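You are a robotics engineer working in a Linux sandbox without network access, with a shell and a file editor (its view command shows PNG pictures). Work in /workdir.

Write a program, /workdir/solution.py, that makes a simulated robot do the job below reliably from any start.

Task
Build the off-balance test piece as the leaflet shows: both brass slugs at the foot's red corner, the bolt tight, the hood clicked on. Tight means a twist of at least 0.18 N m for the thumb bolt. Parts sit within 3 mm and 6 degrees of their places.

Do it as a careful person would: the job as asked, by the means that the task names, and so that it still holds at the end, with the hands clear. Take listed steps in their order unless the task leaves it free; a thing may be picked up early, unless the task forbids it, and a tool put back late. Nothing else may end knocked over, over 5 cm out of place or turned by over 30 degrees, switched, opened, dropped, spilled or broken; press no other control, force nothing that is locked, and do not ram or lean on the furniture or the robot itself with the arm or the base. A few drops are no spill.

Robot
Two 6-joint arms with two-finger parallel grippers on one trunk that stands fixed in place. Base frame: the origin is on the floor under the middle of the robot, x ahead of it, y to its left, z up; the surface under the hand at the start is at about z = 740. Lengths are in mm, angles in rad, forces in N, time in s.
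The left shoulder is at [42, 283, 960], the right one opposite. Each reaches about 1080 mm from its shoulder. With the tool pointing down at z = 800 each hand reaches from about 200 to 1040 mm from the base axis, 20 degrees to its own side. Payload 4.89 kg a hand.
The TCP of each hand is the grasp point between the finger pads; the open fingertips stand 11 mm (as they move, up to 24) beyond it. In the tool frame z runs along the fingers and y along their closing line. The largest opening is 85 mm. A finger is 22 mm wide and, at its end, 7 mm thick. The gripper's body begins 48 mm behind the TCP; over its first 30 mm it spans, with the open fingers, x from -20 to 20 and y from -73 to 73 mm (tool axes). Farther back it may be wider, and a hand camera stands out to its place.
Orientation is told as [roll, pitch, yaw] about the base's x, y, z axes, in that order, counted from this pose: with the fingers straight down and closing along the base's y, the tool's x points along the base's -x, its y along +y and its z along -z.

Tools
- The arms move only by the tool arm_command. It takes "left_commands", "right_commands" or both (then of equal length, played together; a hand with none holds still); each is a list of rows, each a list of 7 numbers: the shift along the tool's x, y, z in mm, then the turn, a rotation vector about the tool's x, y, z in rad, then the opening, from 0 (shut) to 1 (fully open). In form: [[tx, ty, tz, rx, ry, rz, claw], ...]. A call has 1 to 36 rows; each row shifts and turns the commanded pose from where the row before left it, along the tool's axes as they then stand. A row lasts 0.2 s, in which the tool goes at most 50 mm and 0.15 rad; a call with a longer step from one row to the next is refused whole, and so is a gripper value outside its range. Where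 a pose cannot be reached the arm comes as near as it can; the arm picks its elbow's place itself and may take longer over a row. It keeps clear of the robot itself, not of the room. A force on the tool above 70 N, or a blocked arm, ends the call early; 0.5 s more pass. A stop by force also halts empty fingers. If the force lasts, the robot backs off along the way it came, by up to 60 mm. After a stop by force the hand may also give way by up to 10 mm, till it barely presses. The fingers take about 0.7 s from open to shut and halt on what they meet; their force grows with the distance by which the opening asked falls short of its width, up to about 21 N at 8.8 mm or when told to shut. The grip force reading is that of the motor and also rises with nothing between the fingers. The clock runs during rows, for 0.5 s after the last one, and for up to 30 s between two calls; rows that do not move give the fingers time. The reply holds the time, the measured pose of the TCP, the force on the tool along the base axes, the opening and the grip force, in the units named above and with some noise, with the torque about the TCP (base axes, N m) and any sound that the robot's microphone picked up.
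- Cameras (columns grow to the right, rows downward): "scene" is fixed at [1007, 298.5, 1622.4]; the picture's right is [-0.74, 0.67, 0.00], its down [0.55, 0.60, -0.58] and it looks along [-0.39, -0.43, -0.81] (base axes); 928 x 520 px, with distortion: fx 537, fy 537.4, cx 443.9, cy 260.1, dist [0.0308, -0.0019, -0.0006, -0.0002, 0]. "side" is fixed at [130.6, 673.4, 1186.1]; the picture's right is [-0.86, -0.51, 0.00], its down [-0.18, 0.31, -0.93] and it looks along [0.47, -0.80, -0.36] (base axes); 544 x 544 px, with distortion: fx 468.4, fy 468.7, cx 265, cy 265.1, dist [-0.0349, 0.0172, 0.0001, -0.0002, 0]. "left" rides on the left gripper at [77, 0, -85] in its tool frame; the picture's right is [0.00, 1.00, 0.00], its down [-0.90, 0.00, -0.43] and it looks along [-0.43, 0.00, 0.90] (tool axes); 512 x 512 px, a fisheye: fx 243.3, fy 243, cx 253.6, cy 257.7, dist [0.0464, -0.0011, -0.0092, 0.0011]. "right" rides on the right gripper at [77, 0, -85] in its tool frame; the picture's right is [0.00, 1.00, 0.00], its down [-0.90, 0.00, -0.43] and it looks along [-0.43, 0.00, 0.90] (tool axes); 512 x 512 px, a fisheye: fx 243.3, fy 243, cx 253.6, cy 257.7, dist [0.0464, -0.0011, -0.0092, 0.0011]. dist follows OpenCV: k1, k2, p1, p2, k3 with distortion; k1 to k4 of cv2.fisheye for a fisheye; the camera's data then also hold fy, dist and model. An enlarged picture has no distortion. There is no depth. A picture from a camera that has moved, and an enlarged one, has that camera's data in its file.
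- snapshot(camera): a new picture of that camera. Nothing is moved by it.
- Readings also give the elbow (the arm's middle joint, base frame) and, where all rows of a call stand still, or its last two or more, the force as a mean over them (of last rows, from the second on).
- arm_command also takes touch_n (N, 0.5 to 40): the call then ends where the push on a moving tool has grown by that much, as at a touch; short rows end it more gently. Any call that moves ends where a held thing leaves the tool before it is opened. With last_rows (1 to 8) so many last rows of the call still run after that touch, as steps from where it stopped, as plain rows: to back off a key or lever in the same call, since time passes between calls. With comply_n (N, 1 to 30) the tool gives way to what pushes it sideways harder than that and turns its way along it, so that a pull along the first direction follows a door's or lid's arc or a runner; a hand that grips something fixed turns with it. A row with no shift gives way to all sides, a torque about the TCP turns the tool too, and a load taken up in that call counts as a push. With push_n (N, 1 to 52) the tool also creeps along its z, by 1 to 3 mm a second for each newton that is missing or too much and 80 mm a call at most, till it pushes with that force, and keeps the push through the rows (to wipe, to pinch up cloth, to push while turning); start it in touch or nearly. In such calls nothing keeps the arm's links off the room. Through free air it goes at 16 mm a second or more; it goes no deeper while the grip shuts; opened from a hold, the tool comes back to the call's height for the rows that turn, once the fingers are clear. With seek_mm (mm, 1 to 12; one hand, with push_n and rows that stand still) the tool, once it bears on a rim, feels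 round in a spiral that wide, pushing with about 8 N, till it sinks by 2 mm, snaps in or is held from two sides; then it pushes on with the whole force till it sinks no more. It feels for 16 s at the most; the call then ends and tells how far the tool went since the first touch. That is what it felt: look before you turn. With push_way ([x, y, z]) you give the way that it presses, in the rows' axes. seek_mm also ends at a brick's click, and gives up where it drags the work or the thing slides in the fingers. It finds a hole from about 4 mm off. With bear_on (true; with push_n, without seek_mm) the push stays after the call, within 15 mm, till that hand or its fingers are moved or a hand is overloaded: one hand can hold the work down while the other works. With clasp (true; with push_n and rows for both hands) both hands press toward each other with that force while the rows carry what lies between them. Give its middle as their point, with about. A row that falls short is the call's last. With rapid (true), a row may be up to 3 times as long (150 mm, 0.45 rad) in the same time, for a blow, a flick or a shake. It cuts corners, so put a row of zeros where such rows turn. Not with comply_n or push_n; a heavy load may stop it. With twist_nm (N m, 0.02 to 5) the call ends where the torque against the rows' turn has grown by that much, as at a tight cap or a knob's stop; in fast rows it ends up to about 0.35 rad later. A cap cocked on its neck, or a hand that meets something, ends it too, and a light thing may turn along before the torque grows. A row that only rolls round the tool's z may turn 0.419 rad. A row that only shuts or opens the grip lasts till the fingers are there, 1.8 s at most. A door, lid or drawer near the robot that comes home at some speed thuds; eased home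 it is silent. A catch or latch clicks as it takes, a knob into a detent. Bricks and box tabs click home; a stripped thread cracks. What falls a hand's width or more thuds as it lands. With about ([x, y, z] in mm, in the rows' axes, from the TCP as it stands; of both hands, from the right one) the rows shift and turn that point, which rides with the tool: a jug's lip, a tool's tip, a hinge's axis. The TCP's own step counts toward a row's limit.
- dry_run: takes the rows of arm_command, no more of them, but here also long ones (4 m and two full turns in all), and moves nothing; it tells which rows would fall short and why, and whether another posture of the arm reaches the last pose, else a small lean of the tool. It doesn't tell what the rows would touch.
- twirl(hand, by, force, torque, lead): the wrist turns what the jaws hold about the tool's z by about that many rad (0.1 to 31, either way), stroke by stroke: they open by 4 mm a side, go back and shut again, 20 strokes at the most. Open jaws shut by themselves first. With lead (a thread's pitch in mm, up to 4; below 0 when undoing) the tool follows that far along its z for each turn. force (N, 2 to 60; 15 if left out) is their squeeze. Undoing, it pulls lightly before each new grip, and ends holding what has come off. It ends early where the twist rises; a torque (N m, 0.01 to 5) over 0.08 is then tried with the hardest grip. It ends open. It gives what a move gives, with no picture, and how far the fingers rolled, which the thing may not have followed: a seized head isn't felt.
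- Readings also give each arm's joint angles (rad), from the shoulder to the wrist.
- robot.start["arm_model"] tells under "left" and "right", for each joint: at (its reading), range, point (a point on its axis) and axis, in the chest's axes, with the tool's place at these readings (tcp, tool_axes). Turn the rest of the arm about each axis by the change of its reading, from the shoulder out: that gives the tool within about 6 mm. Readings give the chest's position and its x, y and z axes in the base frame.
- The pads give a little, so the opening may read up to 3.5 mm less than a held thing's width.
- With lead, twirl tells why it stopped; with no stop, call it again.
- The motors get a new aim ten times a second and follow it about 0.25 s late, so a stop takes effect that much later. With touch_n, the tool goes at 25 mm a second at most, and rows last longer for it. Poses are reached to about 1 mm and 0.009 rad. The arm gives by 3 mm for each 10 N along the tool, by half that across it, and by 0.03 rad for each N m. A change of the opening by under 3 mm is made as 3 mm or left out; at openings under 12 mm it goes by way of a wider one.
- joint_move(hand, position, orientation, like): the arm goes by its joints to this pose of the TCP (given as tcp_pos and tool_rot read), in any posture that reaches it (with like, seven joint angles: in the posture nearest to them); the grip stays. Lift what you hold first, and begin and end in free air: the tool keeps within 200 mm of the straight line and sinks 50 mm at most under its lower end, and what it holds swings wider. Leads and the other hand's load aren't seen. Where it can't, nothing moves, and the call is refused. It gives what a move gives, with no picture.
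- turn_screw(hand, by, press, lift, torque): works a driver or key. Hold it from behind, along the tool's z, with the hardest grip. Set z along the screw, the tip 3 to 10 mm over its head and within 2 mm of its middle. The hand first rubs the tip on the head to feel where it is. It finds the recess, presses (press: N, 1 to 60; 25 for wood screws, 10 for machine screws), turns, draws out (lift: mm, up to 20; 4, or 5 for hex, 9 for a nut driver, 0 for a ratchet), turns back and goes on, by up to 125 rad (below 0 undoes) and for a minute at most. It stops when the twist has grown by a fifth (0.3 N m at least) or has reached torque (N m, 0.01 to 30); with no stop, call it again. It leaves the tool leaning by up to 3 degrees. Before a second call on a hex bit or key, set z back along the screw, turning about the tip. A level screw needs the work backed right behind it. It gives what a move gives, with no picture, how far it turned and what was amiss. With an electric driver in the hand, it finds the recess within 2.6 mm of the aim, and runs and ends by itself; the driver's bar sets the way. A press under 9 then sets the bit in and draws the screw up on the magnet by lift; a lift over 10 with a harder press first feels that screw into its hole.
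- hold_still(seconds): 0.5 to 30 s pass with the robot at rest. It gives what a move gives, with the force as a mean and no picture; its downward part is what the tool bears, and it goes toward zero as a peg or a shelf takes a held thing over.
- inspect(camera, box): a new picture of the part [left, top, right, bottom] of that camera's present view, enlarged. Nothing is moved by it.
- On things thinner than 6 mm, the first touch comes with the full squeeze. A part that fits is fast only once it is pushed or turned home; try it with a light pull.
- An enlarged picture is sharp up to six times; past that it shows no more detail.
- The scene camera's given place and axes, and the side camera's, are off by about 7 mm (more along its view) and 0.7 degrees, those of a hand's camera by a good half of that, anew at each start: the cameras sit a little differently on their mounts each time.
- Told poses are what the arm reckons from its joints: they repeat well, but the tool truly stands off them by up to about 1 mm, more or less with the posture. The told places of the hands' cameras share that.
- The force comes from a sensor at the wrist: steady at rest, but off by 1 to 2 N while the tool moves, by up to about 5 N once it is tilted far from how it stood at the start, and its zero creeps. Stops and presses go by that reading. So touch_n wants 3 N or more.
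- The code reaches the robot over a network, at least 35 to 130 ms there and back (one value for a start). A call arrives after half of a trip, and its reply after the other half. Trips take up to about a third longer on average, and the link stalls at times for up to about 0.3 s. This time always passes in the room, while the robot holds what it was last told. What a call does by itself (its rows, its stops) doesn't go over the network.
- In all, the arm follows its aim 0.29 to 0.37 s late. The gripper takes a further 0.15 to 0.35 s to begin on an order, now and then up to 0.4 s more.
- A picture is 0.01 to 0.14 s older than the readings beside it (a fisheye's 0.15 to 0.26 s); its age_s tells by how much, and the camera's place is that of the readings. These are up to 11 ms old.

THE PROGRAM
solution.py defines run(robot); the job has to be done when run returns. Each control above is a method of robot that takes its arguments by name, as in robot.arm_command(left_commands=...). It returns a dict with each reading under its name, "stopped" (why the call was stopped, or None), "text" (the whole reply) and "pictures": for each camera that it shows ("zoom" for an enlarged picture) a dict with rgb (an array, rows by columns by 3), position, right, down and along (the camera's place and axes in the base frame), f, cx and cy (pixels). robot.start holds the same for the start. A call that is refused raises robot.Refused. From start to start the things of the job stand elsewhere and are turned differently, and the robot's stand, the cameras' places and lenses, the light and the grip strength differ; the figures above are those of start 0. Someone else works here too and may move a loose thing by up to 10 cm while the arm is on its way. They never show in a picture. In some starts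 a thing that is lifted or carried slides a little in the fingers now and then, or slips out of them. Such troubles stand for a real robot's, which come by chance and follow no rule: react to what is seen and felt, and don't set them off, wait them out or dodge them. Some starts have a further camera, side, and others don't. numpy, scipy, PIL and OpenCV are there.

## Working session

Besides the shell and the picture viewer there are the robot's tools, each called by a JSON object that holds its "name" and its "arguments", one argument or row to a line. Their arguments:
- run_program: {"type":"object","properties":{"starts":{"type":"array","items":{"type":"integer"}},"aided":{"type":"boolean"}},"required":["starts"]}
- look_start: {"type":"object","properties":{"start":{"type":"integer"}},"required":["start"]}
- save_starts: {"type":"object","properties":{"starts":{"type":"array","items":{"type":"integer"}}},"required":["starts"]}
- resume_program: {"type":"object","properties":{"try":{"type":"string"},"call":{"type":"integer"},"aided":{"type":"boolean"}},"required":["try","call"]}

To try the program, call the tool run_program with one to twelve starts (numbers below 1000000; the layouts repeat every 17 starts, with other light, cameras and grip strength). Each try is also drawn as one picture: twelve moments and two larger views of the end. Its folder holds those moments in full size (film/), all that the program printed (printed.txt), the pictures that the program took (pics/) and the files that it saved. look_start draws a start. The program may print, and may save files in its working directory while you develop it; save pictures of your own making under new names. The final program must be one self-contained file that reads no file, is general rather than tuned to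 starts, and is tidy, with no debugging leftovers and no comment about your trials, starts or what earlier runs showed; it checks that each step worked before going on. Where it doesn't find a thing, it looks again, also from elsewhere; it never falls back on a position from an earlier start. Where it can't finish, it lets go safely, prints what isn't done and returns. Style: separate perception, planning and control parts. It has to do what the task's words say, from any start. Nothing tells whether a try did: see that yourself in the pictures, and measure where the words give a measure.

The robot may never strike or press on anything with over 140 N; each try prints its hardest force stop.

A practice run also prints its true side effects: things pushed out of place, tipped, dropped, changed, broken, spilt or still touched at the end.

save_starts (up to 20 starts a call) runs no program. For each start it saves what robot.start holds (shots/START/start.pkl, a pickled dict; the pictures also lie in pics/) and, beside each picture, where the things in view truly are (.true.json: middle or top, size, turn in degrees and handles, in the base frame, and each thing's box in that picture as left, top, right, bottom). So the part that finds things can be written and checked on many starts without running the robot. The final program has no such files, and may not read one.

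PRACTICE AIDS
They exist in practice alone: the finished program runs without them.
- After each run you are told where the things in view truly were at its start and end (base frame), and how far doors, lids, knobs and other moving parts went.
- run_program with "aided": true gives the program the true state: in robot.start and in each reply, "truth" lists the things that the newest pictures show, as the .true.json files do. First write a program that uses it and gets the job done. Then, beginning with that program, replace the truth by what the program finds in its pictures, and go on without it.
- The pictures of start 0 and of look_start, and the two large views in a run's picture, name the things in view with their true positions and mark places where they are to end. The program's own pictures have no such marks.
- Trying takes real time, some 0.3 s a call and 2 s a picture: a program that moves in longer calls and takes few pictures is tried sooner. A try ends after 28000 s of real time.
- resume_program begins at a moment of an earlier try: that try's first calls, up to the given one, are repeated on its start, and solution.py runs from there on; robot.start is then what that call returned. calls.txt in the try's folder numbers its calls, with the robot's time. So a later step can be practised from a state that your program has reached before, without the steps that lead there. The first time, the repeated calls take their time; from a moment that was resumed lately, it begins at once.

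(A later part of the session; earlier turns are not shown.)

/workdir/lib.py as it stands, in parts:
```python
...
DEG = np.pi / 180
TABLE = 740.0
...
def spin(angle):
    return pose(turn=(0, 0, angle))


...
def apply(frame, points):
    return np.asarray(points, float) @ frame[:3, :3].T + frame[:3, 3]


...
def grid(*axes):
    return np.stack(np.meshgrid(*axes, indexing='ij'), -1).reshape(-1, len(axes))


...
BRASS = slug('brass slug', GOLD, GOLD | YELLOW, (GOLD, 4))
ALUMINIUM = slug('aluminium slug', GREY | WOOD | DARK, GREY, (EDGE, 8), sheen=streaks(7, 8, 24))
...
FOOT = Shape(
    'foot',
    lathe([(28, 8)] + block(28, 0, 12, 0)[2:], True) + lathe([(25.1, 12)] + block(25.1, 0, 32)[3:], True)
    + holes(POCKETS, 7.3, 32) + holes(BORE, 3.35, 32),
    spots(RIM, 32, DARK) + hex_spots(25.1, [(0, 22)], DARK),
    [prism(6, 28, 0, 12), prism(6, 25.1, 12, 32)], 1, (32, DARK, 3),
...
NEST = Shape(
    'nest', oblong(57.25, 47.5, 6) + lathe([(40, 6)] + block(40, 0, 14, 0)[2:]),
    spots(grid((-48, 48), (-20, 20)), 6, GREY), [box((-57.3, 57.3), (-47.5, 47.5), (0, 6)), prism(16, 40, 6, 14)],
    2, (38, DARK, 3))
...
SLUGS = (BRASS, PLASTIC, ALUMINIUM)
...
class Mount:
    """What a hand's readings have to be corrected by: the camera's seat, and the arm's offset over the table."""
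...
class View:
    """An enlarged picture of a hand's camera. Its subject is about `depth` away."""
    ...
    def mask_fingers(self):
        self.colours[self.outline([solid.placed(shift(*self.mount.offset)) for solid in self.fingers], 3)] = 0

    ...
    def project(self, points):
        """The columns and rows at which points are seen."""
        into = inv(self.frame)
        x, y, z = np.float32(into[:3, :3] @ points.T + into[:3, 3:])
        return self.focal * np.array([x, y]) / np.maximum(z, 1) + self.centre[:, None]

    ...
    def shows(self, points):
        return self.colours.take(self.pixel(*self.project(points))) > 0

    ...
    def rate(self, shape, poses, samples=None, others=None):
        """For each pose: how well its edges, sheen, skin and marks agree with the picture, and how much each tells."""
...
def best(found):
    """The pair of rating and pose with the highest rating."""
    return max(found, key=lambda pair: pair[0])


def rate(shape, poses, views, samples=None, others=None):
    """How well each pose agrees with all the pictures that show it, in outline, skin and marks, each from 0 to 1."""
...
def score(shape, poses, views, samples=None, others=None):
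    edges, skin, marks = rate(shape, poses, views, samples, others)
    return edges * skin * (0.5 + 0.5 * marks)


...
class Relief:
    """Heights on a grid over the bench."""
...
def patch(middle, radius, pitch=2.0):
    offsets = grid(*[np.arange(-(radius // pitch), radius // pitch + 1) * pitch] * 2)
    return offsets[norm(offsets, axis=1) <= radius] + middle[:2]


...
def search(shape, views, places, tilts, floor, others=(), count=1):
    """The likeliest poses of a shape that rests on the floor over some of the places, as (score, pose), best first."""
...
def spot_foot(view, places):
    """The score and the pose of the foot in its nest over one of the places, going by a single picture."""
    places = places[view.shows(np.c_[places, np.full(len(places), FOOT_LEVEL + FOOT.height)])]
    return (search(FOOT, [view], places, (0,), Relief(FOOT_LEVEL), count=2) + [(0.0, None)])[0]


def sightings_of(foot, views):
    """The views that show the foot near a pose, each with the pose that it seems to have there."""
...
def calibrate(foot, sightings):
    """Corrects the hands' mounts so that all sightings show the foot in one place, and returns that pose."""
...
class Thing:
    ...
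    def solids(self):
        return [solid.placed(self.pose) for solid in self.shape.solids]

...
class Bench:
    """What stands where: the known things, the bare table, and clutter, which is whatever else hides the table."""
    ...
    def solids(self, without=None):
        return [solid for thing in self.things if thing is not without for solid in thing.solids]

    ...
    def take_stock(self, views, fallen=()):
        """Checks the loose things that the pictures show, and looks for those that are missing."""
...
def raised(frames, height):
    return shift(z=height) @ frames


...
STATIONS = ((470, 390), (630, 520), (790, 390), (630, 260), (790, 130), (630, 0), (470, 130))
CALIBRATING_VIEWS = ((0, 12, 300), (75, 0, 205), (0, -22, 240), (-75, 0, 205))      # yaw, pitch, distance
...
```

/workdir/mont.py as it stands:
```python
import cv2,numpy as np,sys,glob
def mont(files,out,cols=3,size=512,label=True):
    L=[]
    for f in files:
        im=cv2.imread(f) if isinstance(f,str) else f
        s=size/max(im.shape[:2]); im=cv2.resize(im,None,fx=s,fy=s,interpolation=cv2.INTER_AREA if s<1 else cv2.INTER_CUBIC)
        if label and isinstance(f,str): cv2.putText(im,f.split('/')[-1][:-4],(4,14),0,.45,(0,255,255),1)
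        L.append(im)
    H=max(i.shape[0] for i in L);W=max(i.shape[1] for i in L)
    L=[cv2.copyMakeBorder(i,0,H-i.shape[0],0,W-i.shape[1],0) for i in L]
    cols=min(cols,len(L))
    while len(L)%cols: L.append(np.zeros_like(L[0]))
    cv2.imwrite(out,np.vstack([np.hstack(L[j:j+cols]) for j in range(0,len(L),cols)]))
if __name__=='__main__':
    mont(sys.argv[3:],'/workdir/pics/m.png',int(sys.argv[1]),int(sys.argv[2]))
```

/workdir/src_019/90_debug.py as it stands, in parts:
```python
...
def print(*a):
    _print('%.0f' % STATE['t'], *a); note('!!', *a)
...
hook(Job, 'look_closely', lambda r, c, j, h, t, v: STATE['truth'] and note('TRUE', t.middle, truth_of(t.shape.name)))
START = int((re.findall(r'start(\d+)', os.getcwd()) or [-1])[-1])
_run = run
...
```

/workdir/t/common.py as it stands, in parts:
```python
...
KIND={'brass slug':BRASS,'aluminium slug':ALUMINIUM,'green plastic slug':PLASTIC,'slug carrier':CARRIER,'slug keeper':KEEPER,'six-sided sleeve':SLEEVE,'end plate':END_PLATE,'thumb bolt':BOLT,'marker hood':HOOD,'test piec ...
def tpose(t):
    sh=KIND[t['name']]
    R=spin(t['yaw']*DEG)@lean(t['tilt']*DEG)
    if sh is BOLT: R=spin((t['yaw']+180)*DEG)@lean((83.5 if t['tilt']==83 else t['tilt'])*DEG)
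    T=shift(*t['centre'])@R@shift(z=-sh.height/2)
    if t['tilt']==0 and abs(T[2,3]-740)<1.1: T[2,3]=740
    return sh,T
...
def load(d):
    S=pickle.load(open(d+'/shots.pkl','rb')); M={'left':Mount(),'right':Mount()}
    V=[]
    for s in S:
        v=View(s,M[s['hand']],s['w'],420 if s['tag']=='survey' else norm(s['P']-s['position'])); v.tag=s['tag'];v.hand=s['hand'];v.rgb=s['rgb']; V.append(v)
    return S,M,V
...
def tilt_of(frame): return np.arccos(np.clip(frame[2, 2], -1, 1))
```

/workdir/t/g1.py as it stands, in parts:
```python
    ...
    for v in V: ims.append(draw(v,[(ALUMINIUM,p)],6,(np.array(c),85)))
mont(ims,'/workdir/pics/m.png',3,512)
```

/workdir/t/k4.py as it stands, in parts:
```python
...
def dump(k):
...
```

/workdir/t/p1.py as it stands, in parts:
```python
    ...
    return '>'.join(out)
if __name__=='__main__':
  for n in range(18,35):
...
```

{"name": "run_program", "arguments": {
  "starts": [112,113,114,115,116,117,118,119,120,121,122,123]
}}

```text
start 112: the program ran to its end; ended at 617 s after 218 calls; force stops 0; side effects: none; picture: runs/020_start112/film.png
truly, at the start (base frame, mm): brass slug middle [689.0, -82.0, 756.0], turned -56.0 degrees; aluminium slug middle [602.0, 119.0, 756.0], turned 129.0 degrees; aluminium slug middle [730.0, 50.0, 761.0], turned -90.0 degrees; brass slug middle [754.0, 127.0, 756.0], turned -101.0 degrees; green plastic slug middle [626.0, 28.0, 756.0], turned 60.0 degrees; green plastic slug middle [816.0, -105.0, 756.0], turned 94.0 degrees; slug carrier middle [777.0, -246.0, 759.0], turned -132.0 degrees; slug keeper middle [822.0, 74.0, 750.0], turned -131.0 degrees; six-sided sleeve middle [683.0, -550.0, 781.0], turned -7.0 degrees; end plate middle [680.0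, -329.0, 751.0], turned -115.0 degrees; thumb bolt middle [763.0, -384.0, 748.0], turned -94.0 degrees; marker hood middle [636.0, -437.0, 753.0], turned 13.0 degrees; tennis ball middle [640.0, 219.0, 777.0], turned 91.0 degrees; small red dish middle [640.0, 219.0, 750.0], turned -89.0 degrees; test piece foot middle [695.0, -150.0, 762.0], turned -90.0 degrees
truly, at the end (base frame, mm): brass slug middle [695.0, -165.0, 813.0], turned -34.0 degrees; aluminium slug middle [708.0, -142.0, 776.0], turned 142.0 degrees; aluminium slug middle [682.0, -142.0, 776.0], turned -92.0 degrees; brass slug middle [695.0, -165.0, 776.0], turned 175.0 degrees; green plastic slug middle [682.0, -143.0, 813.0], turned 62.0 degrees; green plastic slug middle [708.0, -142.0, 813.0], turned 83.0 degrees; slug carrier middle [695.0, -150.0, 796.0], turned -89.0 degrees; slug keeper middle [695.0, -150.0, 824.0], turned 151.0 degrees; six-sided sleeve middle [695.0, -150.0, 799.0], turned 31.0 degrees; end plate middle [695.0, -150.0, 845.0], turned -89.0 degrees; thumb bolt middle [695.0, -150.0, 821.0], turned 150.0 degrees; marker hood middle [695.0, -150.0, 862.0], turned -89.0 degrees
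The test piece is built.

start 113: the program ran to its end; ended at 618 s after 214 calls; force stops 0; side effects: none; picture: runs/020_start113/film.png
truly, at the start (base frame, mm): brass slug middle [436.0, 33.0, 756.0], turned -159.0 degrees; aluminium slug middle [600.0, 236.0, 756.0], turned -47.0 degrees; aluminium slug middle [726.0, 47.0, 756.0], turned -28.0 degrees; brass slug middle [788.0, 196.0, 756.0], turned 116.0 degrees; green plastic slug middle [630.0, 200.0, 761.0], turned -90.0 degrees; green plastic slug middle [813.0, 75.0, 756.0], turned 156.0 degrees; slug carrier middle [803.0, 302.0, 759.0], turned -53.0 degrees; slug keeper middle [875.0, 66.0, 750.0], turned 68.0 degrees; six-sided sleeve middle [684.0, -216.0, 781.0], turned -132.0 degrees; end plate middle [657.0, -112.0, 751.0], turned -142.0 degrees; thumb bolt middle [799.0, -26.0, 748.0], turned 22.0 degrees; marker hood middle [720.0, -314.0, 753.0], turned 177.0 degrees; tennis ball middle [589.0, 372.0, 777.0], turned 77.0 degrees; small red dish middle [589.0, 372.0, 750.0], turned -103.0 degrees; test piece foot middle [645.0, 0.0, 762.0], turned -90.0 degrees
truly, at the end (base frame, mm): brass slug middle [645.0, -15.0, 813.0], turned 130.0 degrees; aluminium slug middle [659.0, 7.0, 776.0], turned -7.0 degrees; aluminium slug middle [632.0, 8.0, 776.0], turned -11.0 degrees; brass slug middle [645.0, -16.0, 776.0], turned 41.0 degrees; green plastic slug middle [632.0, 8.0, 813.0], turned -82.0 degrees; green plastic slug middle [658.0, 8.0, 813.0], turned 160.0 degrees; slug carrier middle [645.0, 0.0, 796.0], turned -91.0 degrees; slug keeper middle [645.0, 0.0, 824.0], turned 29.0 degrees; six-sided sleeve middle [645.0, 0.0, 799.0], turned -91.0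 degrees; end plate middle [645.0, 0.0, 845.0], turned -152.0 degrees; thumb bolt middle [645.0, 0.0, 821.0], turned 169.0 degrees; marker hood middle [645.0, 0.0, 862.0], turned -92.0 degrees; tennis ball middle [589.0, 372.0, 777.0], turned 77.0 degrees; small red dish middle [589.0, 372.0, 750.0], turned -103.0 degrees
The test piece is built.

start 114: the program ran to its end; ended at 684 s after 234 calls; force stops 0; side effects: none; picture: runs/020_start114/film.png
truly, at the start (base frame, mm): brass slug middle [647.0, -52.0, 756.0], turned -93.0 degrees; aluminium slug middle [503.0, 207.0, 756.0], turned -11.0 degrees; aluminium slug middle [716.0, 8.0, 756.0], turned -161.0 degrees; brass slug middle [712.0, 179.0, 756.0], turned -9.0 degrees; green plastic slug middle [451.0, 197.0, 756.0], turned 79.0 degrees; green plastic slug middle [562.0, 25.0, 747.0], turned -89.0 degrees; slug carrier middle [748.0, -155.0, 759.0], turned -139.0 degrees; slug keeper middle [779.0, 119.0, 750.0], turned -55.0 degrees; six-sided sleeve middle [517.0, -159.0, 781.0], turned -45.0 degrees; end plate middle [577.0, -410.0, 751.0], turned 23.0 degrees; thumb bolt middle [702.0, -247.0, 751.0], turned -11.0 degrees; marker hood middle [402.0, -191.0, 753.0], turned -92.0 degrees; tennis ball middle [421.0, 326.0, 777.0], turned 94.0 degrees; small red dish middle [421.0, 326.0, 750.0], turned -86.0 degrees; test piece foot middle [545.0, -50.0, 762.0], turned -90.0 degrees
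truly, at the end (base frame, mm): brass slug middle [545.0, -65.0, 813.0], turned -2.0 degrees; aluminium slug middle [558.0, -42.0, 776.0], turned 37.0 degrees; aluminium slug middle [532.0, -42.0, 776.0], turned -147.0 degrees; brass slug middle [545.0, -65.0, 776.0], turned -106.0 degrees; green plastic slug middle [558.0, -42.0, 813.0], turned 55.0 degrees; green plastic slug middle [532.0, -42.0, 813.0], turned 47.0 degrees; slug carrier middle [545.0, -50.0, 796.0], turned -91.0 degrees; slug keeper middle [545.0, -50.0, 824.0], turned -91.0 degrees; six-sided sleeve middle [545.0, -50.0, 799.0], turned -31.0 degrees; end plate middle [545.0, -50.0, 845.0], turned 28.0 degrees; thumb bolt middle [545.0, -50.0, 821.0], turned -177.0 degrees; marker hood middle [545.0, -50.0, 862.0], turned -92.0 degrees; tennis ball middle [421.0, 326.0, 777.0], turned 94.0 degrees; small red dish middle [421.0, 326.0, 750.0], turned -86.0 degrees
The test piece is built.

start 115: the program ran to its end; ended at 1487 s after 554 calls; force stops 0; side effects: none; picture: runs/020_start115/film.png
truly, at the start (base frame, mm): brass slug middle [439.0, 1.0, 756.0], turned -108.0 degrees; aluminium slug middle [499.0, 114.0, 756.0], turned 177.0 degrees; aluminium slug middle [630.0, 150.0, 761.0], turned -90.0 degrees; brass slug middle [746.0, 81.0, 756.0], turned 168.0 degrees; green plastic slug middle [580.0, 150.0, 761.0], turned -90.0 degrees; green plastic slug middle [495.0, 25.0, 756.0], turned -172.0 degrees; slug carrier middle [468.0, -80.0, 759.0], turned 70.0 degrees; slug keeper middle [691.0, -3.0, 750.0], turned 81.0 degrees; six-sided sleeve middle [754.0, -100.0, 781.0], turned -140.0 degrees; end plate middle [560.0, -218.0, 751.0], turned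 65.0 degrees; thumb bolt middle [651.0, -302.0, 748.0], turned -122.0 degrees; marker hood middle [509.0, -352.0, 753.0], turned 178.0 degrees; test piece foot middle [595.0, -50.0, 762.0], turned -90.0 degrees; tennis ball middle [672.0, 310.0, 777.0], turned 72.0 degrees; small red dish middle [672.0, 310.0, 750.0], turned -108.0 degrees
truly, at the end (base frame, mm): brass slug middle [582.0, -42.0, 776.0], turned -94.0 degrees; aluminium slug middle [609.0, -42.0, 776.0], turned -132.0 degrees; aluminium slug middle [630.0, 150.0, 761.0], turned -90.0 degrees; brass slug middle [746.0, 81.0, 756.0], turned 168.0 degrees; green plastic slug middle [580.0, 150.0, 761.0], turned -90.0 degrees; green plastic slug middle [495.0, 25.0, 756.0], turned -172.0 degrees; slug carrier middle [468.0, -80.0, 759.0], turned 70.0 degrees; slug keeper middle [691.0, -3.0, 750.0], turned 81.0 degrees; six-sided sleeve middle [754.0, -100.0, 781.0], turned -140.0 degrees; end plate middle [560.0, -218.0, 751.0], turned 65.0 degrees; thumb bolt middle [651.0, -302.0, 748.0], turned -122.0 degrees; marker hood middle [509.0, -352.0, 753.0], turned 178.0 degrees; tennis ball middle [672.0, 310.0, 777.0], turned 72.0 degrees; small red dish middle [672.0, 310.0, 750.0], turned -108.0 degrees
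there is no way to take hold of the aluminium slug
there is no way to take hold of the aluminium slug
there is no way to take hold of the aluminium slug
there is no way to take hold of the aluminium slug
there is no way to take hold of the aluminium slug
there is no way to take hold of the aluminium slug
there is no way to take hold of the aluminium slug
there is no way to take hold of the aluminium slug
there is no way to take hold of the aluminium slug
there is no way to take hold of the aluminium slug
Stopped: the aluminium slug is not to be found.
Not done: second aluminium slug in the foot, brass slug in the foot, carrier, first green slug in the carrier, second green slug in the carrier, brass slug in the carrier, keeper, sleeve, end plate, bolt in its hole, bolt tight, hood clicked on.

start 116: the program ran to its end; ended at 607 s after 203 calls; force stops 0; side effects: none; picture: runs/020_start116/film.png
truly, at the start (base frame, mm): brass slug middle [651.0, -11.0, 756.0], turned 154.0 degrees; aluminium slug middle [490.0, 140.0, 756.0], turned 41.0 degrees; aluminium slug middle [730.0, 50.0, 761.0], turned -90.0 degrees; brass slug middle [848.0, 112.0, 756.0], turned -134.0 degrees; green plastic slug middle [546.0, 2.0, 756.0], turned -160.0 degrees; green plastic slug middle [730.0, 0.0, 761.0], turned -90.0 degrees; slug carrier middle [842.0, -48.0, 759.0], turned 46.0 degrees; slug keeper middle [941.0, -33.0, 750.0], turned 86.0 degrees; six-sided sleeve middle [769.0, -413.0, 781.0], turned -133.0 degrees; end plate middle [808.0, -156.0, 751.0], turned 134.0 degrees; thumb bolt middle [918.0, -339.0, 748.0], turned 35.0 degrees; marker hood middle [612.0, -379.0, 753.0], turned 37.0 degrees; tennis ball middle [805.0, 205.0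, 777.0], turned 82.0 degrees; test piece foot middle [695.0, -150.0, 762.0], turned -90.0 degrees; small red dish middle [805.0, 205.0, 750.0], turned -98.0 degrees
truly, at the end (base frame, mm): brass slug middle [695.0, -165.0, 813.0], turned -136.0 degrees; aluminium slug middle [709.0, -142.0, 776.0], turned 71.0 degrees; aluminium slug middle [682.0, -142.0, 776.0], turned -86.0 degrees; brass slug middle [695.0, -165.0, 776.0], turned 147.0 degrees; green plastic slug middle [709.0, -143.0, 813.0], turned -109.0 degrees; green plastic slug middle [682.0, -143.0, 813.0], turned -83.0 degrees; slug carrier middle [695.0, -150.0, 796.0], turned 30.0 degrees; slug keeper middle [695.0, -150.0, 824.0], turned 30.0 degrees; six-sided sleeve middle [695.0, -150.0, 799.0], turned -91.0 degrees; end plate middle [695.0, -150.0, 845.0], turned -151.0 degrees; thumb bolt middle [695.0, -150.0, 821.0], turned 147.0 degrees; marker hood middle [695.0, -150.0, 862.0], turned -91.0 degrees
The test piece is built.

start 117: the program ran to its end; ended at 744 s after 263 calls; force stops 0; side effects: none; picture: runs/020_start117/film.png
truly, at the start (base frame, mm): brass slug middle [407.0, 101.0, 756.0], turned -137.0 degrees; aluminium slug middle [445.0, 155.0, 756.0], turned 170.0 degrees; aluminium slug middle [630.0, 200.0, 761.0], turned -90.0 degrees; brass slug middle [630.0, 250.0, 761.0], turned -90.0 degrees; green plastic slug middle [430.0, 198.0, 756.0], turned -127.0 degrees; green plastic slug middle [630.0, 150.0, 761.0], turned -90.0 degrees; slug carrier middle [647.0, -109.0, 759.0], turned 98.0 degrees; slug keeper middle [755.0, 110.0, 750.0], turned -155.0 degrees; six-sided sleeve middle [732.0, -423.0, 781.0], turned -5.0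 degrees; end plate middle [494.0, -54.0, 751.0], turned 65.0 degrees; thumb bolt middle [559.0, -205.0, 748.0], turned -142.0 degrees; marker hood middle [453.0, -204.0, 753.0], turned -56.0 degrees; tennis ball middle [595.0, 384.0, 777.0], turned 53.0 degrees; small red dish middle [595.0, 384.0, 750.0], turned -127.0 degrees; test piece foot middle [595.0, 0.0, 762.0], turned -90.0 degrees; test piece leaflet middle [987.0, -36.0, 873.0], turned -92.0 degrees
truly, at the end (base frame, mm): brass slug middle [595.0, -15.0, 813.0], turned 167.0 degrees; aluminium slug middle [608.0, 8.0, 776.0], turned -146.0 degrees; aluminium slug middle [582.0, 8.0, 776.0], turned -30.0 degrees; brass slug middle [595.0, -15.0, 776.0], turned -177.0 degrees; green plastic slug middle [608.0, 8.0, 813.0], turned -154.0 degrees; green plastic slug middle [582.0, 8.0, 813.0], turned -97.0 degrees; slug carrier middle [595.0, 0.0, 796.0], turned 149.0 degrees; slug keeper middle [595.0, 0.0, 824.0], turned -91.0 degrees; six-sided sleeve middle [595.0, 1.0, 799.0], turned 29.0 degrees; end plate middle [595.0, 1.0, 845.0], turned 88.0 degrees; thumb bolt middle [595.0, 0.0, 821.0], turned 160.0 degrees; marker hood middle [595.0, 1.0, 862.0], turned -92.0 degrees; tennis ball middle [595.0, 384.0, 777.0], turned 53.0 degrees; small red dish middle [595.0, 384.0, 750.0], turned -127.0 degrees
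the aluminium slug has slipped out of the fingers
the bolt has slipped out of the fingers
the bolt has slipped out of the fingers
The test piece is built.

start 118: the program ran to its end; ended at 623 s after 221 calls; force stops 0; side effects: none; picture: runs/020_start118/film.png
truly, at the start (base frame, mm): brass slug middle [575.0, -74.0, 756.0], turned -168.0 degrees; aluminium slug middle [674.0, 182.0, 756.0], turned 84.0 degrees; aluminium slug middle [889.0, 46.0, 756.0], turned 173.0 degrees; brass slug middle [870.0, 141.0, 756.0], turned 99.0 degrees; green plastic slug middle [612.0, 158.0, 756.0], turned 110.0 degrees; green plastic slug middle [829.0, 18.0, 756.0], turned -7.0 degrees; slug carrier middle [871.0, -46.0, 759.0], turned 21.0 degrees; slug keeper middle [589.0, 17.0, 750.0], turned 115.0 degrees; six-sided sleeve middle [800.0, -383.0, 781.0], turned -119.0 degrees; end plate middle [726.0, -269.0, 751.0], turned -22.0 degrees; thumb bolt middle [844.0, -145.0, 748.0], turned 96.0 degrees; marker hood middle [650.0, -353.0, 753.0], turned -4.0 degrees; tennis ball middle [565.0, 245.0, 777.0], turned 90.0 degrees; small red dish middle [565.0, 245.0, 750.0], turned -90.0 degrees; test piece foot middle [695.0, -100.0, 762.0], turned -90.0 degrees
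truly, at the end (base frame, mm): brass slug middle [695.0, -115.0, 776.0], turned -70.0 degrees; aluminium slug middle [708.0, -92.0, 776.0], turned 130.0 degrees; aluminium slug middle [682.0, -92.0, 776.0], turned 174.0 degrees; brass slug middle [695.0, -114.0, 813.0], turned 39.0 degrees; green plastic slug middle [682.0, -92.0, 813.0], turned 97.0 degrees; green plastic slug middle [708.0, -91.0, 813.0], turned -15.0 degrees; slug carrier middle [695.0, -99.0, 796.0], turned 30.0 degrees; slug keeper middle [695.0, -99.0, 824.0], turned 30.0 degrees; six-sided sleeve middle [695.0, -99.0, 799.0], turned -91.0 degrees; end plate middle [695.0, -100.0, 845.0], turned -31.0 degrees; thumb bolt middle [695.0, -100.0, 821.0], turned 143.0 degrees; marker hood middle [695.0, -100.0, 862.0], turned -91.0 degrees; tennis ball middle [565.0, 245.0, 777.0], turned 90.0 degrees; small red dish middle [565.0, 245.0, 750.0], turned -90.0 degrees
the keeper is not where it was
The test piece is built.

start 119: the program ran to its end; ended at 625 s after 217 calls; force stops 0; side effects: none; picture: runs/020_start119/film.png
truly, at the start (base frame, mm): brass slug middle [552.0, 38.0, 756.0], turned -107.0 degrees; aluminium slug middle [512.0, 223.0, 756.0], turned -124.0 degrees; aluminium slug middle [731.0, 128.0, 756.0], turned -49.0 degrees; brass slug middle [713.0, 267.0, 756.0], turned 38.0 degrees; green plastic slug middle [535.0, 163.0, 756.0], turned -22.0 degrees; green plastic slug middle [672.0, 122.0, 756.0], turned -159.0 degrees; slug carrier middle [674.0, -174.0, 759.0], turned 22.0 degrees; slug keeper middle [807.0, 119.0, 750.0], turned -108.0 degrees; six-sided sleeve middle [824.0, -278.0, 781.0], turned 35.0 degrees; end plate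 middle [478.0, -205.0, 751.0], turned 163.0 degrees; thumb bolt middle [793.0, -42.0, 748.0], turned -54.0 degrees; marker hood middle [592.0, -71.0, 753.0], turned 166.0 degrees; test piece foot middle [645.0, 50.0, 762.0], turned -90.0 degrees; tennis ball middle [668.0, 444.0, 777.0], turned 110.0 degrees; small red dish middle [668.0, 444.0, 750.0], turned -70.0 degrees
truly, at the end (base frame, mm): brass slug middle [645.0, 35.0, 776.0], turned 177.0 degrees; aluminium slug middle [658.0, 58.0, 776.0], turned -65.0 degrees; aluminium slug middle [632.0, 58.0, 776.0], turned -48.0 degrees; brass slug middle [645.0, 35.0, 813.0], turned -34.0 degrees; green plastic slug middle [658.0, 58.0, 813.0], turned -36.0 degrees; green plastic slug middle [632.0, 58.0, 813.0], turned 138.0 degrees; slug carrier middle [645.0, 50.0, 796.0], turned 30.0 degrees; slug keeper middle [645.0, 50.0, 824.0], turned -90.0 degrees; six-sided sleeve middle [645.0, 51.0, 799.0], turned 90.0 degrees; end plate middle [645.0, 51.0, 845.0], turned 149.0 degrees; thumb bolt middle [645.0, 50.0, 821.0], turned 165.0 degrees; marker hood middle [645.0, 51.0, 862.0], turned -90.0 degrees; tennis ball middle [668.0, 444.0, 777.0], turned 110.0 degrees; small red dish middle [668.0, 444.0, 750.0], turned -70.0 degrees
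The test piece is built.

start 120: the program ran to its end; ended at 746 s after 264 calls; force stops 0; side effects: none; picture: runs/020_start120/film.png
truly, at the start (base frame, mm): brass slug middle [580.0, 50.0, 761.0], turned -90.0 degrees; aluminium slug middle [512.0, 100.0, 756.0], turned -45.0 degrees; aluminium slug middle [630.0, 100.0, 761.0], turned -90.0 degrees; brass slug middle [549.0, 206.0, 756.0], turned -73.0 degrees; green plastic slug middle [580.0, 100.0, 761.0], turned -90.0 degrees; green plastic slug middle [683.0, 24.0, 756.0], turned 174.0 degrees; slug carrier middle [788.0, 120.0, 759.0], turned 52.0 degrees; slug keeper middle [769.0, 249.0, 750.0], turned 87.0 degrees; six-sided sleeve middle [600.0, -304.0, 781.0], turned -42.0 degrees; end plate middle [753.0, -19.0, 751.0], turned -168.0 degrees; thumb bolt middle [723.0, -352.0, 748.0], turned -62.0 degrees; marker hood middle [456.0, -364.0, 753.0], turned 153.0 degrees; tennis ball middle [658.0, 303.0, 777.0], turned 64.0 degrees; small red dish middle [658.0, 303.0, 750.0], turned -116.0 degrees; test piece foot middle [595.0, -100.0, 762.0], turned -90.0 degrees
truly, at the end (base frame, mm): brass slug middle [595.0, -115.0, 776.0], turned -167.0 degrees; aluminium slug middle [608.0, -92.0, 776.0], turned 0.0 degrees; aluminium slug middle [582.0, -92.0, 776.0], turned -69.0 degrees; brass slug middle [595.0, -115.0, 813.0], turned -143.0 degrees; green plastic slug middle [582.0, -92.0, 813.0], turned -109.0 degrees; green plastic slug middle [608.0, -92.0, 813.0], turned -173.0 degrees; slug carrier middle [595.0, -100.0, 796.0], turned 30.0 degrees; slug keeper middle [595.0, -100.0, 824.0], turned 150.0 degrees; six-sided sleeve middle [595.0, -100.0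, 799.0], turned -31.0 degrees; end plate middle [595.0, -100.0, 845.0], turned -151.0 degrees; thumb bolt middle [595.0, -100.0, 821.0], turned 137.0 degrees; marker hood middle [595.0, -100.0, 862.0], turned -91.0 degrees; tennis ball middle [658.0, 303.0, 777.0], turned 64.0 degrees; small red dish middle [658.0, 303.0, 750.0], turned -116.0 degrees
the sleeve has slipped out of the fingers
the sleeve is not where it was
The test piece is built.

start 121: the program ran to its end; ended at 679 s after 253 calls; force stops 0; side effects: none; picture: runs/020_start121/film.png
truly, at the start (base frame, mm): brass slug middle [563.0, -56.0, 756.0], turned 21.0 degrees; aluminium slug middle [379.0, 43.0, 756.0], turned -127.0 degrees; aluminium slug middle [665.0, -34.0, 756.0], turned 75.0 degrees; brass slug middle [690.0, 2.0, 756.0], turned 111.0 degrees; green plastic slug middle [452.0, -41.0, 756.0], turned -23.0 degrees; green plastic slug middle [645.0, 6.0, 756.0], turned -174.0 degrees; slug carrier middle [424.0, -169.0, 759.0], turned 140.0 degrees; slug keeper middle [378.0, 126.0, 750.0], turned -103.0 degrees; six-sided sleeve middle [699.0, -158.0, 781.0], turned 26.0 degrees; end plate middle [655.0, -466.0, 751.0], turned -47.0 degrees; thumb bolt middle [606.0, -360.0, 748.0], turned -24.0 degrees; marker hood middle [421.0, -420.0, 753.0], turned 124.0 degrees; tennis ball middle [653.0, 179.0, 777.0], turned 62.0 degrees; small red dish middle [653.0, 179.0, 750.0], turned -118.0 degrees; test piece foot middle [545.0, -150.0, 762.0], turned -90.0 degrees; test piece leaflet middle [922.0, -194.0, 873.0], turned -88.0 degrees
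truly, at the end (base frame, mm): brass slug middle [545.0, -165.0, 776.0], turned 102.0 degrees; aluminium slug middle [532.0, -142.0, 776.0], turned -127.0 degrees; aluminium slug middle [558.0, -142.0, 776.0], turned 80.0 degrees; brass slug middle [544.0, -165.0, 813.0], turned -169.0 degrees; green plastic slug middle [558.0, -142.0, 813.0], turned -32.0 degrees; green plastic slug middle [532.0, -142.0, 813.0], turned -173.0 degrees; slug carrier middle [545.0, -150.0, 796.0], turned 150.0 degrees; slug keeper middle [545.0, -150.0, 824.0], turned -90.0 degrees; six-sided sleeve middle [545.0, -150.0, 799.0], turned 29.0 degrees; end plate middle [545.0, -150.0, 845.0], turned -31.0 degrees; thumb bolt middle [545.0, -150.0, 821.0], turned 145.0 degrees; marker hood middle [545.0, -150.0, 862.0], turned -91.0 degrees
the sleeve is not where it was
The test piece is built.

start 122: the program ran to its end; ended at 643 s after 227 calls; force stops 0; side effects: none; picture: runs/020_start122/film.png
truly, at the start (base frame, mm): brass slug middle [468.0, 57.0, 756.0], turned -60.0 degrees; aluminium slug middle [530.0, 200.0, 761.0], turned -90.0 degrees; aluminium slug middle [652.0, 154.0, 756.0], turned 68.0 degrees; brass slug middle [580.0, 200.0, 761.0], turned -90.0 degrees; green plastic slug middle [497.0, 129.0, 756.0], turned -148.0 degrees; green plastic slug middle [578.0, 24.0, 747.0], turned 0.0 degrees; slug carrier middle [651.0, 9.0, 759.0], turned 49.0 degrees; slug keeper middle [743.0, 159.0, 750.0], turned -63.0 degrees; six-sided sleeve middle [762.0, -73.0, 781.0], turned -96.0 degrees; end plate middle [748.0, 34.0, 751.0], turned 177.0 degrees; thumb bolt middle [592.0, -151.0, 748.0], turned 10.0 degrees; marker hood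 middle [493.0, -269.0, 753.0], turned -122.0 degrees; tennis ball middle [657.0, 335.0, 777.0], turned 62.0 degrees; small red dish middle [657.0, 335.0, 750.0], turned -118.0 degrees; test piece foot middle [545.0, -50.0, 762.0], turned -90.0 degrees; test piece leaflet middle [938.0, 42.0, 873.0], turned -94.0 degrees
truly, at the end (base frame, mm): brass slug middle [545.0, -65.0, 813.0], turned -135.0 degrees; aluminium slug middle [558.0, -42.0, 776.0], turned -41.0 degrees; aluminium slug middle [532.0, -42.0, 776.0], turned 83.0 degrees; brass slug middle [545.0, -65.0, 776.0], turned -168.0 degrees; green plastic slug middle [558.0, -42.0, 813.0], turned -177.0 degrees; green plastic slug middle [532.0, -42.0, 813.0], turned -48.0 degrees; slug carrier middle [545.0, -50.0, 796.0], turned 30.0 degrees; slug keeper middle [545.0, -50.0, 824.0], turned -90.0 degrees; six-sided sleeve middle [545.0, -50.0, 799.0], turned -91.0 degrees; end plate middle [545.0, -50.0, 845.0], turned 149.0 degrees; thumb bolt middle [545.0, -50.0, 821.0], turned 96.0 degrees; marker hood middle [545.0, -50.0, 862.0], turned -91.0 degrees; tennis ball middle [657.0, 335.0, 777.0], turned 62.0 degrees; small red dish middle [657.0, 335.0, 750.0], turned -118.0 degrees
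the carrier is not where it was
The test piece is built.

start 123: the program ran to its end; ended at 739 s after 243 calls; force stops 0; side effects: none; picture: runs/020_start123/film.png
truly, at the start (base frame, mm): brass slug middle [480.0, 113.0, 756.0], turned 122.0 degrees; aluminium slug middle [546.0, 251.0, 756.0], turned 17.0 degrees; aluminium slug middle [730.0, 250.0, 761.0], turned -90.0 degrees; brass slug middle [582.0, 316.0, 756.0], turned 86.0 degrees; green plastic slug middle [570.0, 183.0, 756.0], turned -159.0 degrees; green plastic slug middle [771.0, 90.0, 756.0], turned -143.0 degrees; slug carrier middle [842.0, 128.0, 759.0], turned 18.0 degrees; slug keeper middle [837.0, 250.0, 750.0], turned 91.0 degrees; six-sided sleeve middle [713.0, -42.0, 781.0], turned -38.0 degrees; end plate middle [644.0, -355.0, 751.0], turned -58.0 degrees; thumb bolt middle [883.0, -51.0, 748.0], turned -69.0 degrees; marker hood middle [663.0, -161.0, 753.0], turned 121.0 degrees; test piece foot middle [695.0, 50.0, 762.0], turned -90.0 degrees; tennis ball middle [596.0, 429.0, 777.0], turned 56.0 degrees; small red dish middle [596.0, 429.0, 750.0], turned -124.0 degrees
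truly, at the end (base frame, mm): brass slug middle [695.0, 34.0, 813.0], turned 51.0 degrees; aluminium slug middle [708.0, 58.0, 776.0], turned 70.0 degrees; aluminium slug middle [682.0, 57.0, 776.0], turned -107.0 degrees; brass slug middle [695.0, 35.0, 776.0], turned 17.0 degrees; green plastic slug middle [682.0, 57.0, 813.0], turned -154.0 degrees; green plastic slug middle [708.0, 57.0, 813.0], turned -147.0 degrees; slug carrier middle [695.0, 50.0, 796.0], turned 30.0 degrees; slug keeper middle [695.0, 50.0, 824.0], turned 150.0 degrees; six-sided sleeve middle [695.0, 50.0, 799.0], turned -30.0 degrees; end plate middle [695.0, 50.0, 845.0], turned -31.0 degrees; thumb bolt middle [695.0, 50.0, 821.0], turned 98.0 degrees; marker hood middle [695.0, 50.0, 862.0], turned -91.0 degrees; tennis ball middle [596.0, 429.0, 777.0], turned 56.0 degrees; small red dish middle [596.0, 429.0, 750.0], turned -124.0 degrees
the aluminium slug has slipped out of the fingers
The test piece is built.
```

View /workdir/runs/020_start115/film.png

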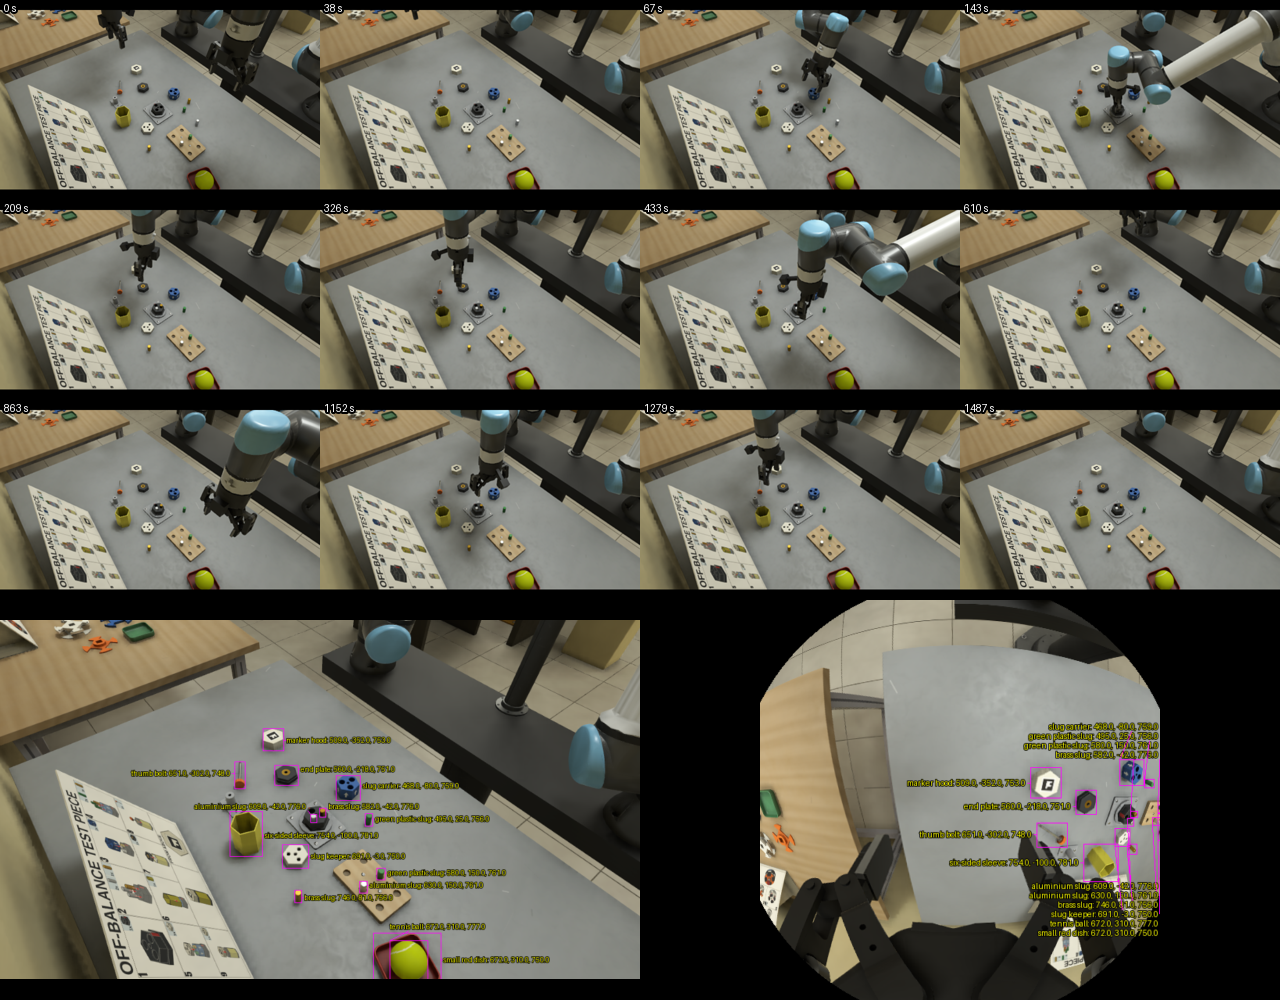

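```bash
cd /workdir; cp -r src src_020; cat runs/020_start115/printed.txt; head -90 runs/020_start115/calls.txt | cut -c1-200; ls runs/020_start115/pics | head -80 | tr '\n' ' '; cat runs/020_start115/pics/$(ls runs/020_start115/pics | grep zoom.json | head -1)
```

```text
there is no way to take hold of the aluminium slug
there is no way to take hold of the aluminium slug
there is no way to take hold of the aluminium slug
there is no way to take hold of the aluminium slug
there is no way to take hold of the aluminium slug
there is no way to take hold of the aluminium slug
there is no way to take hold of the aluminium slug
there is no way to take hold of the aluminium slug
there is no way to take hold of the aluminium slug
there is no way to take hold of the aluminium slug
Stopped: the aluminium slug is not to be found.
Not done: second aluminium slug in the foot, brass slug in the foot, carrier, first green slug in the carrier, second green slug in the carrier, brass slug in the carrier, keeper, sleeve, end plate, bolt in its hole, bolt tight, hood clicked on.
1 1.6 s arm_command
2 5.2 s arm_command
3 8.2 s arm_command
4 8.2 s inspect
5 11.3 s arm_command
6 11.4 s inspect
7 14.5 s arm_command
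8 14.6 s inspect
9 17.7 s arm_command
10 17.8 s inspect
11 20.8 s arm_command
12 20.9 s inspect
13 23.9 s arm_command
14 24.0 s inspect
15 27.1 s arm_command
16 27.1 s inspect
17 28.2 s arm_command
18 32.3 s arm_command
19 35.1 s arm_command
20 35.1 s inspect
21 38.2 s arm_command
22 38.3 s inspect
23 41.3 s arm_command
24 41.4 s inspect
25 44.4 s arm_command
26 44.6 s inspect
27 47.7 s arm_command
28 47.7 s inspect
29 50.8 s arm_command
30 50.9 s inspect
31 53.9 s arm_command
32 54.0 s inspect
33 58.9 s arm_command
34 59.0 s inspect
35 63.1 s arm_command
36 63.1 s inspect
37 67.4 s arm_command
38 67.5 s inspect
39 71.8 s arm_command
40 71.8 s inspect
41 76.5 s arm_command
42 81.3 s arm_command
43 81.4 s inspect
44 85.4 s arm_command
45 85.5 s inspect
46 89.8 s arm_command
47 89.8 s inspect
48 94.1 s arm_command
49 94.2 s inspect
50 127.9 s arm_command
51 128.0 s inspect
52 131.3 s arm_command
53 132.7 s arm_command
54 136.3 s arm_command
55 136.3 s inspect
56 137.8 s arm_command
57 141.5 s arm_command
58 143.5 s arm_command
59 145.0 s arm_command
60 145.1 s inspect
61 150.2 s arm_command
62 155.7 s arm_command
63 155.7 s inspect
64 158.8 s arm_command
65 160.1 s arm_command
66 163.6 s arm_command
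67 163.6 s inspect
68 165.1 s arm_command
69 169.9 s arm_command
70 171.3 s arm_command
71 172.8 s arm_command
72 172.9 s inspect
73 178.4 s arm_command
74 178.5 s inspect
75 183.5 s arm_command
76 183.6 s inspect
77 188.7 s arm_command
78 188.8 s inspect
79 190.6 s arm_command
80 198.7 s arm_command
81 198.8 s inspect
82 204.0 s arm_command
83 204.1 s inspect
84 209.4 s arm_command
85 209.4 s inspect
86 223.5 s arm_command
87 228.7 s arm_command
88 231.5 s arm_command
89 231.6 s inspect
90 234.7 s arm_command
000_left.json 000_left.png 000_right.json 000_right.png 000_scene.json 000_scene.png 000_side.json 000_side.png 005_zoom.json 005_zoom.png 008_zoom.json 008_zoom.png 010_zoom.json 010_zoom.png 013_zoom.json 013_zoom.png 015_zoom.json 015_zoom.png 018_zoom.json 018_zoom.png 020_zoom.json 020_zoom.png 025_zoom.json 025_zoom.png 028_zoom.json 028_zoom.png 030_zoom.json 030_zoom.png 033_zoom.json 033_zoom.png 035_zoom.json 035_zoom.png 038_zoom.json 038_zoom.png 040_zoom.json 040_zoom.png 043_zoom.json 043_zoom.png 045_zoom.json 045_zoom.png 048_zoom.json 048_zoom.png 050_zoom.json 050_zoom.png 054_zoom.json 054_zoom.png 057_zoom.json 057_zoom.png 059_zoom.json 059_zoom.png 062_zoom.json 062_zoom.png 065_zoom.json 065_zoom.png 070_zoom.json 070_zoom.png 076_zoom.json 076_zoom.png 080_zoom.json 080_zoom.png 084_zoom.json 084_zoom.png 090_zoom.json 090_zoom.png 093_zoom.json 093_zoom.png 095_zoom.json 095_zoom.png 098_zoom.json 098_zoom.png 102_zoom.json 102_zoom.png 104_zoom.json 104_zoom.png 107_zoom.json 107_zoom.png 112_zoom.json 112_zoom.png 114_zoom.json 114_zoom.png {"position": [393.2, 389.5, 1134.8], "right": [-0.0001, 1.0, 0.0001], "down": [0.9026, 0.0, 0.4304], "along": [0.4304, 0.0002, -0.9026], "f": 366.1, "cx": 249.8, "cy": 369.9, "age_s": 0.189}
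```

```bash
cd /workdir && cat > t/replay.py <<'E'
"""Replays find_foot's perception from a run's pics/ folder (clean or debug build)."""
from common import *
import json,os,re
def pic(f):
    p=json.load(open(f[:-4]+'.json')); p['rgb']=cv2.imread(f)[...,::-1].copy(); return p
def zooms(run): return sorted(glob.glob('/workdir/runs/%s/pics/*_zoom.png'%run),key=lambda f:int(os.path.basename(f).split('_')[0]))
def start_views(run):
    F=zooms(run); M={'left':Mount(),'right':Mount()}; V=[]
    for i,f in enumerate(F[:22]):
        p=pic(f); hand='left' if i<7 or i>=18 else 'right'
        if i<14:
            x,y=STATIONS[i%7]; P=np.array([x+24,y*(1 if i<7 else -1),TABLE]); d=(P-p['position'])@p['along']
        else: d=CALIBRATING_VIEWS[(i-14)%4][2]
        v=View(p,M[hand],85,d); v.rgb=p['rgb']; V.append(v)
    return M,V[:14],V[14:]
def founded(run):
    M,views,close=start_views(run)
    c='/workdir/t/cache/%s.pkl'%run
    if os.path.exists(c):
        m,foot,nest=pickle.load(open(c,'rb'))
        for k in M: M[k].seat,M[k].offset=m[k]
        for v in views+close: v.mask_fingers()
    else:
        places = grid(np.arange(300, 1000, 3.0), np.arange(-600, 600, 3.0))
        rating, foot = best(spot_foot(view, places) for view in views)
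        foot=calibrate(foot,sightings_of(foot,views+close))
        for v in views+close: v.mask_fingers()
        turns = np.array([foot @ spin(k * 60 * DEG) for k in range(6)])
        foot = turns[score(FOOT, turns, close).argmax()]
        nests = [placed for _, placed in search(NEST, views, patch(foot[:3, 3], 1), (0,), Relief())]
        nest=(nests + [raised(foot, -6)])[0]
        os.makedirs('/workdir/t/cache',exist_ok=True); pickle.dump(({k:(M[k].seat,M[k].offset) for k in M},foot,nest),open(c,'wb'))
    b=Bench(); b.things=[Thing(NEST,nest,False),Thing(FOOT,foot,False)]
    return M,views,close,b
def layout(run):
    n=int(re.findall(r'start(\d+)',run)[0])%17; T={}
    for f in glob.glob('/workdir/shots/%d/pics/*.true.json'%n):
        for t in json.load(open(f))['things']:
            if t['name'] in KIND: T[t['name'],tuple(t['centre'])]=tpose(t)
    return list(T.values())
if __name__=='__main__':
    run=sys.argv[1]; M,views,close,b=founded(run)
    s0=lib.search
    def s(shape,*a,**k):
        r=s0(shape,*a,**k)
        if shape in SLUGS:
            for sc,p in r[:6]: print(shape.name,'%.2f'%sc,apply(p,shape.middle),'%.0f'%(tilt_of(p)/DEG),rate(shape,p[None],views,others=b.solids())[:,0])
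        return r
    lib.search=s
    b.take_stock(views)
    for t in b.things: print(t.shape.name,t.middle)
    ims=[]
    for sh,T in layout(run):
        if sh in (BRASS,ALUMINIUM):
            m=apply(T,sh.middle); vs=[v for v in views if v.shows(m[None])[0]][:7]
            row=[cv2.resize(cv2.getRectSubPix(v.rgb[...,::-1].copy(),(50,50),tuple(map(float,v.project(m[None])[:,0]))),None,fx=4,fy=4,interpolation=cv2.INTER_CUBIC) for v in vs]
            ims+=row+[row[0]*0]*(7-len(row))
    mont(ims,'/workdir/pics/m.png',7,200)
E
OMP_NUM_THREADS=1 PYTHONPATH=$PYTHONPATH:t python3 t/replay.py 020_start115; nproc; free -g | head -2
```

```text
brass slug 0.68 [745.82  81.4  756.  ] 0 [0.71 0.96 1.  ]
brass slug 0.18 [439.49   1.2  756.  ] 0 [0.63 0.28 1.  ]
brass slug 0.10 [746.36  81.71 747.25] 90 [0.23 0.44 1.  ]
brass slug 0.09 [755.09  85.42 747.25] 90 [0.21 0.45 1.  ]
brass slug 0.08 [756.86  79.73 747.25] 90 [0.15 0.52 1.  ]
brass slug 0.06 [752.07  74.5  747.25] 90 [0.14 0.43 1.  ]
green slug 0.69 [494.59  25.49 756.  ] 0 [0.71 0.98 1.  ]
green slug 0.47 [579.54 150.35 761.  ] 0 [0.67 0.7  1.  ]
green slug 0.25 [579.41 150.44 768.  ] 0 [0.35 0.73 1.  ]
green slug 0.25 [579.19 148.65 768.  ] 0 [0.35 0.69 1.  ]
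green slug 0.10 [490.27  25.63 747.25] 90 [0.18 0.56 1.  ]
green slug 0.09 [500.79  24.93 747.25] 90 [0.19 0.44 1.  ]
aluminium slug 0.55 [498.17 113.55 756.  ] 0 [0.55 1.   1.  ]
aluminium slug 0.53 [439.49   1.2  756.  ] 0 [0.63 0.85 1.  ]
aluminium slug 0.48 [628.64 149.68 761.  ] 0 [0.48 1.   1.  ]
aluminium slug 0.23 [553.89   1.29 762.  ] 0 [0.24 0.99 1.  ]
aluminium slug 0.19 [ 869.16 -232.32  747.25] 90 [0.2  0.99 1.  ]
aluminium slug 0.19 [554.44 -92.51 762.  ] 0 [0.19 1.   1.  ]
nest [594.95 -49.63 747.  ]
foot [594.88 -49.54 762.  ]
rack [604.64 150.29 746.  ]
bolt stand [ 725.35 -219.61  762.5 ]
sleeve [753.84 -99.15 781.3 ]
carrier [467.75 -80.11 758.3 ]
hood [ 509.23 -351.57  753.5 ]
keeper [690.8   -2.63 749.37]
end plate [ 560.53 -218.11  750.4 ]
bolt [ 652.84 -301.85  748.77]
brass slug [745.82  81.4  756.  ]
green slug [494.59  25.49 756.  ]
green slug [579.54 150.35 761.  ]
aluminium slug [498.17 113.55 756.  ]
aluminium slug [439.49   1.2  756.  ]
2
               total        used        free      shared  buff/cache   available
Mem:               3           0           3           0           0           3
```

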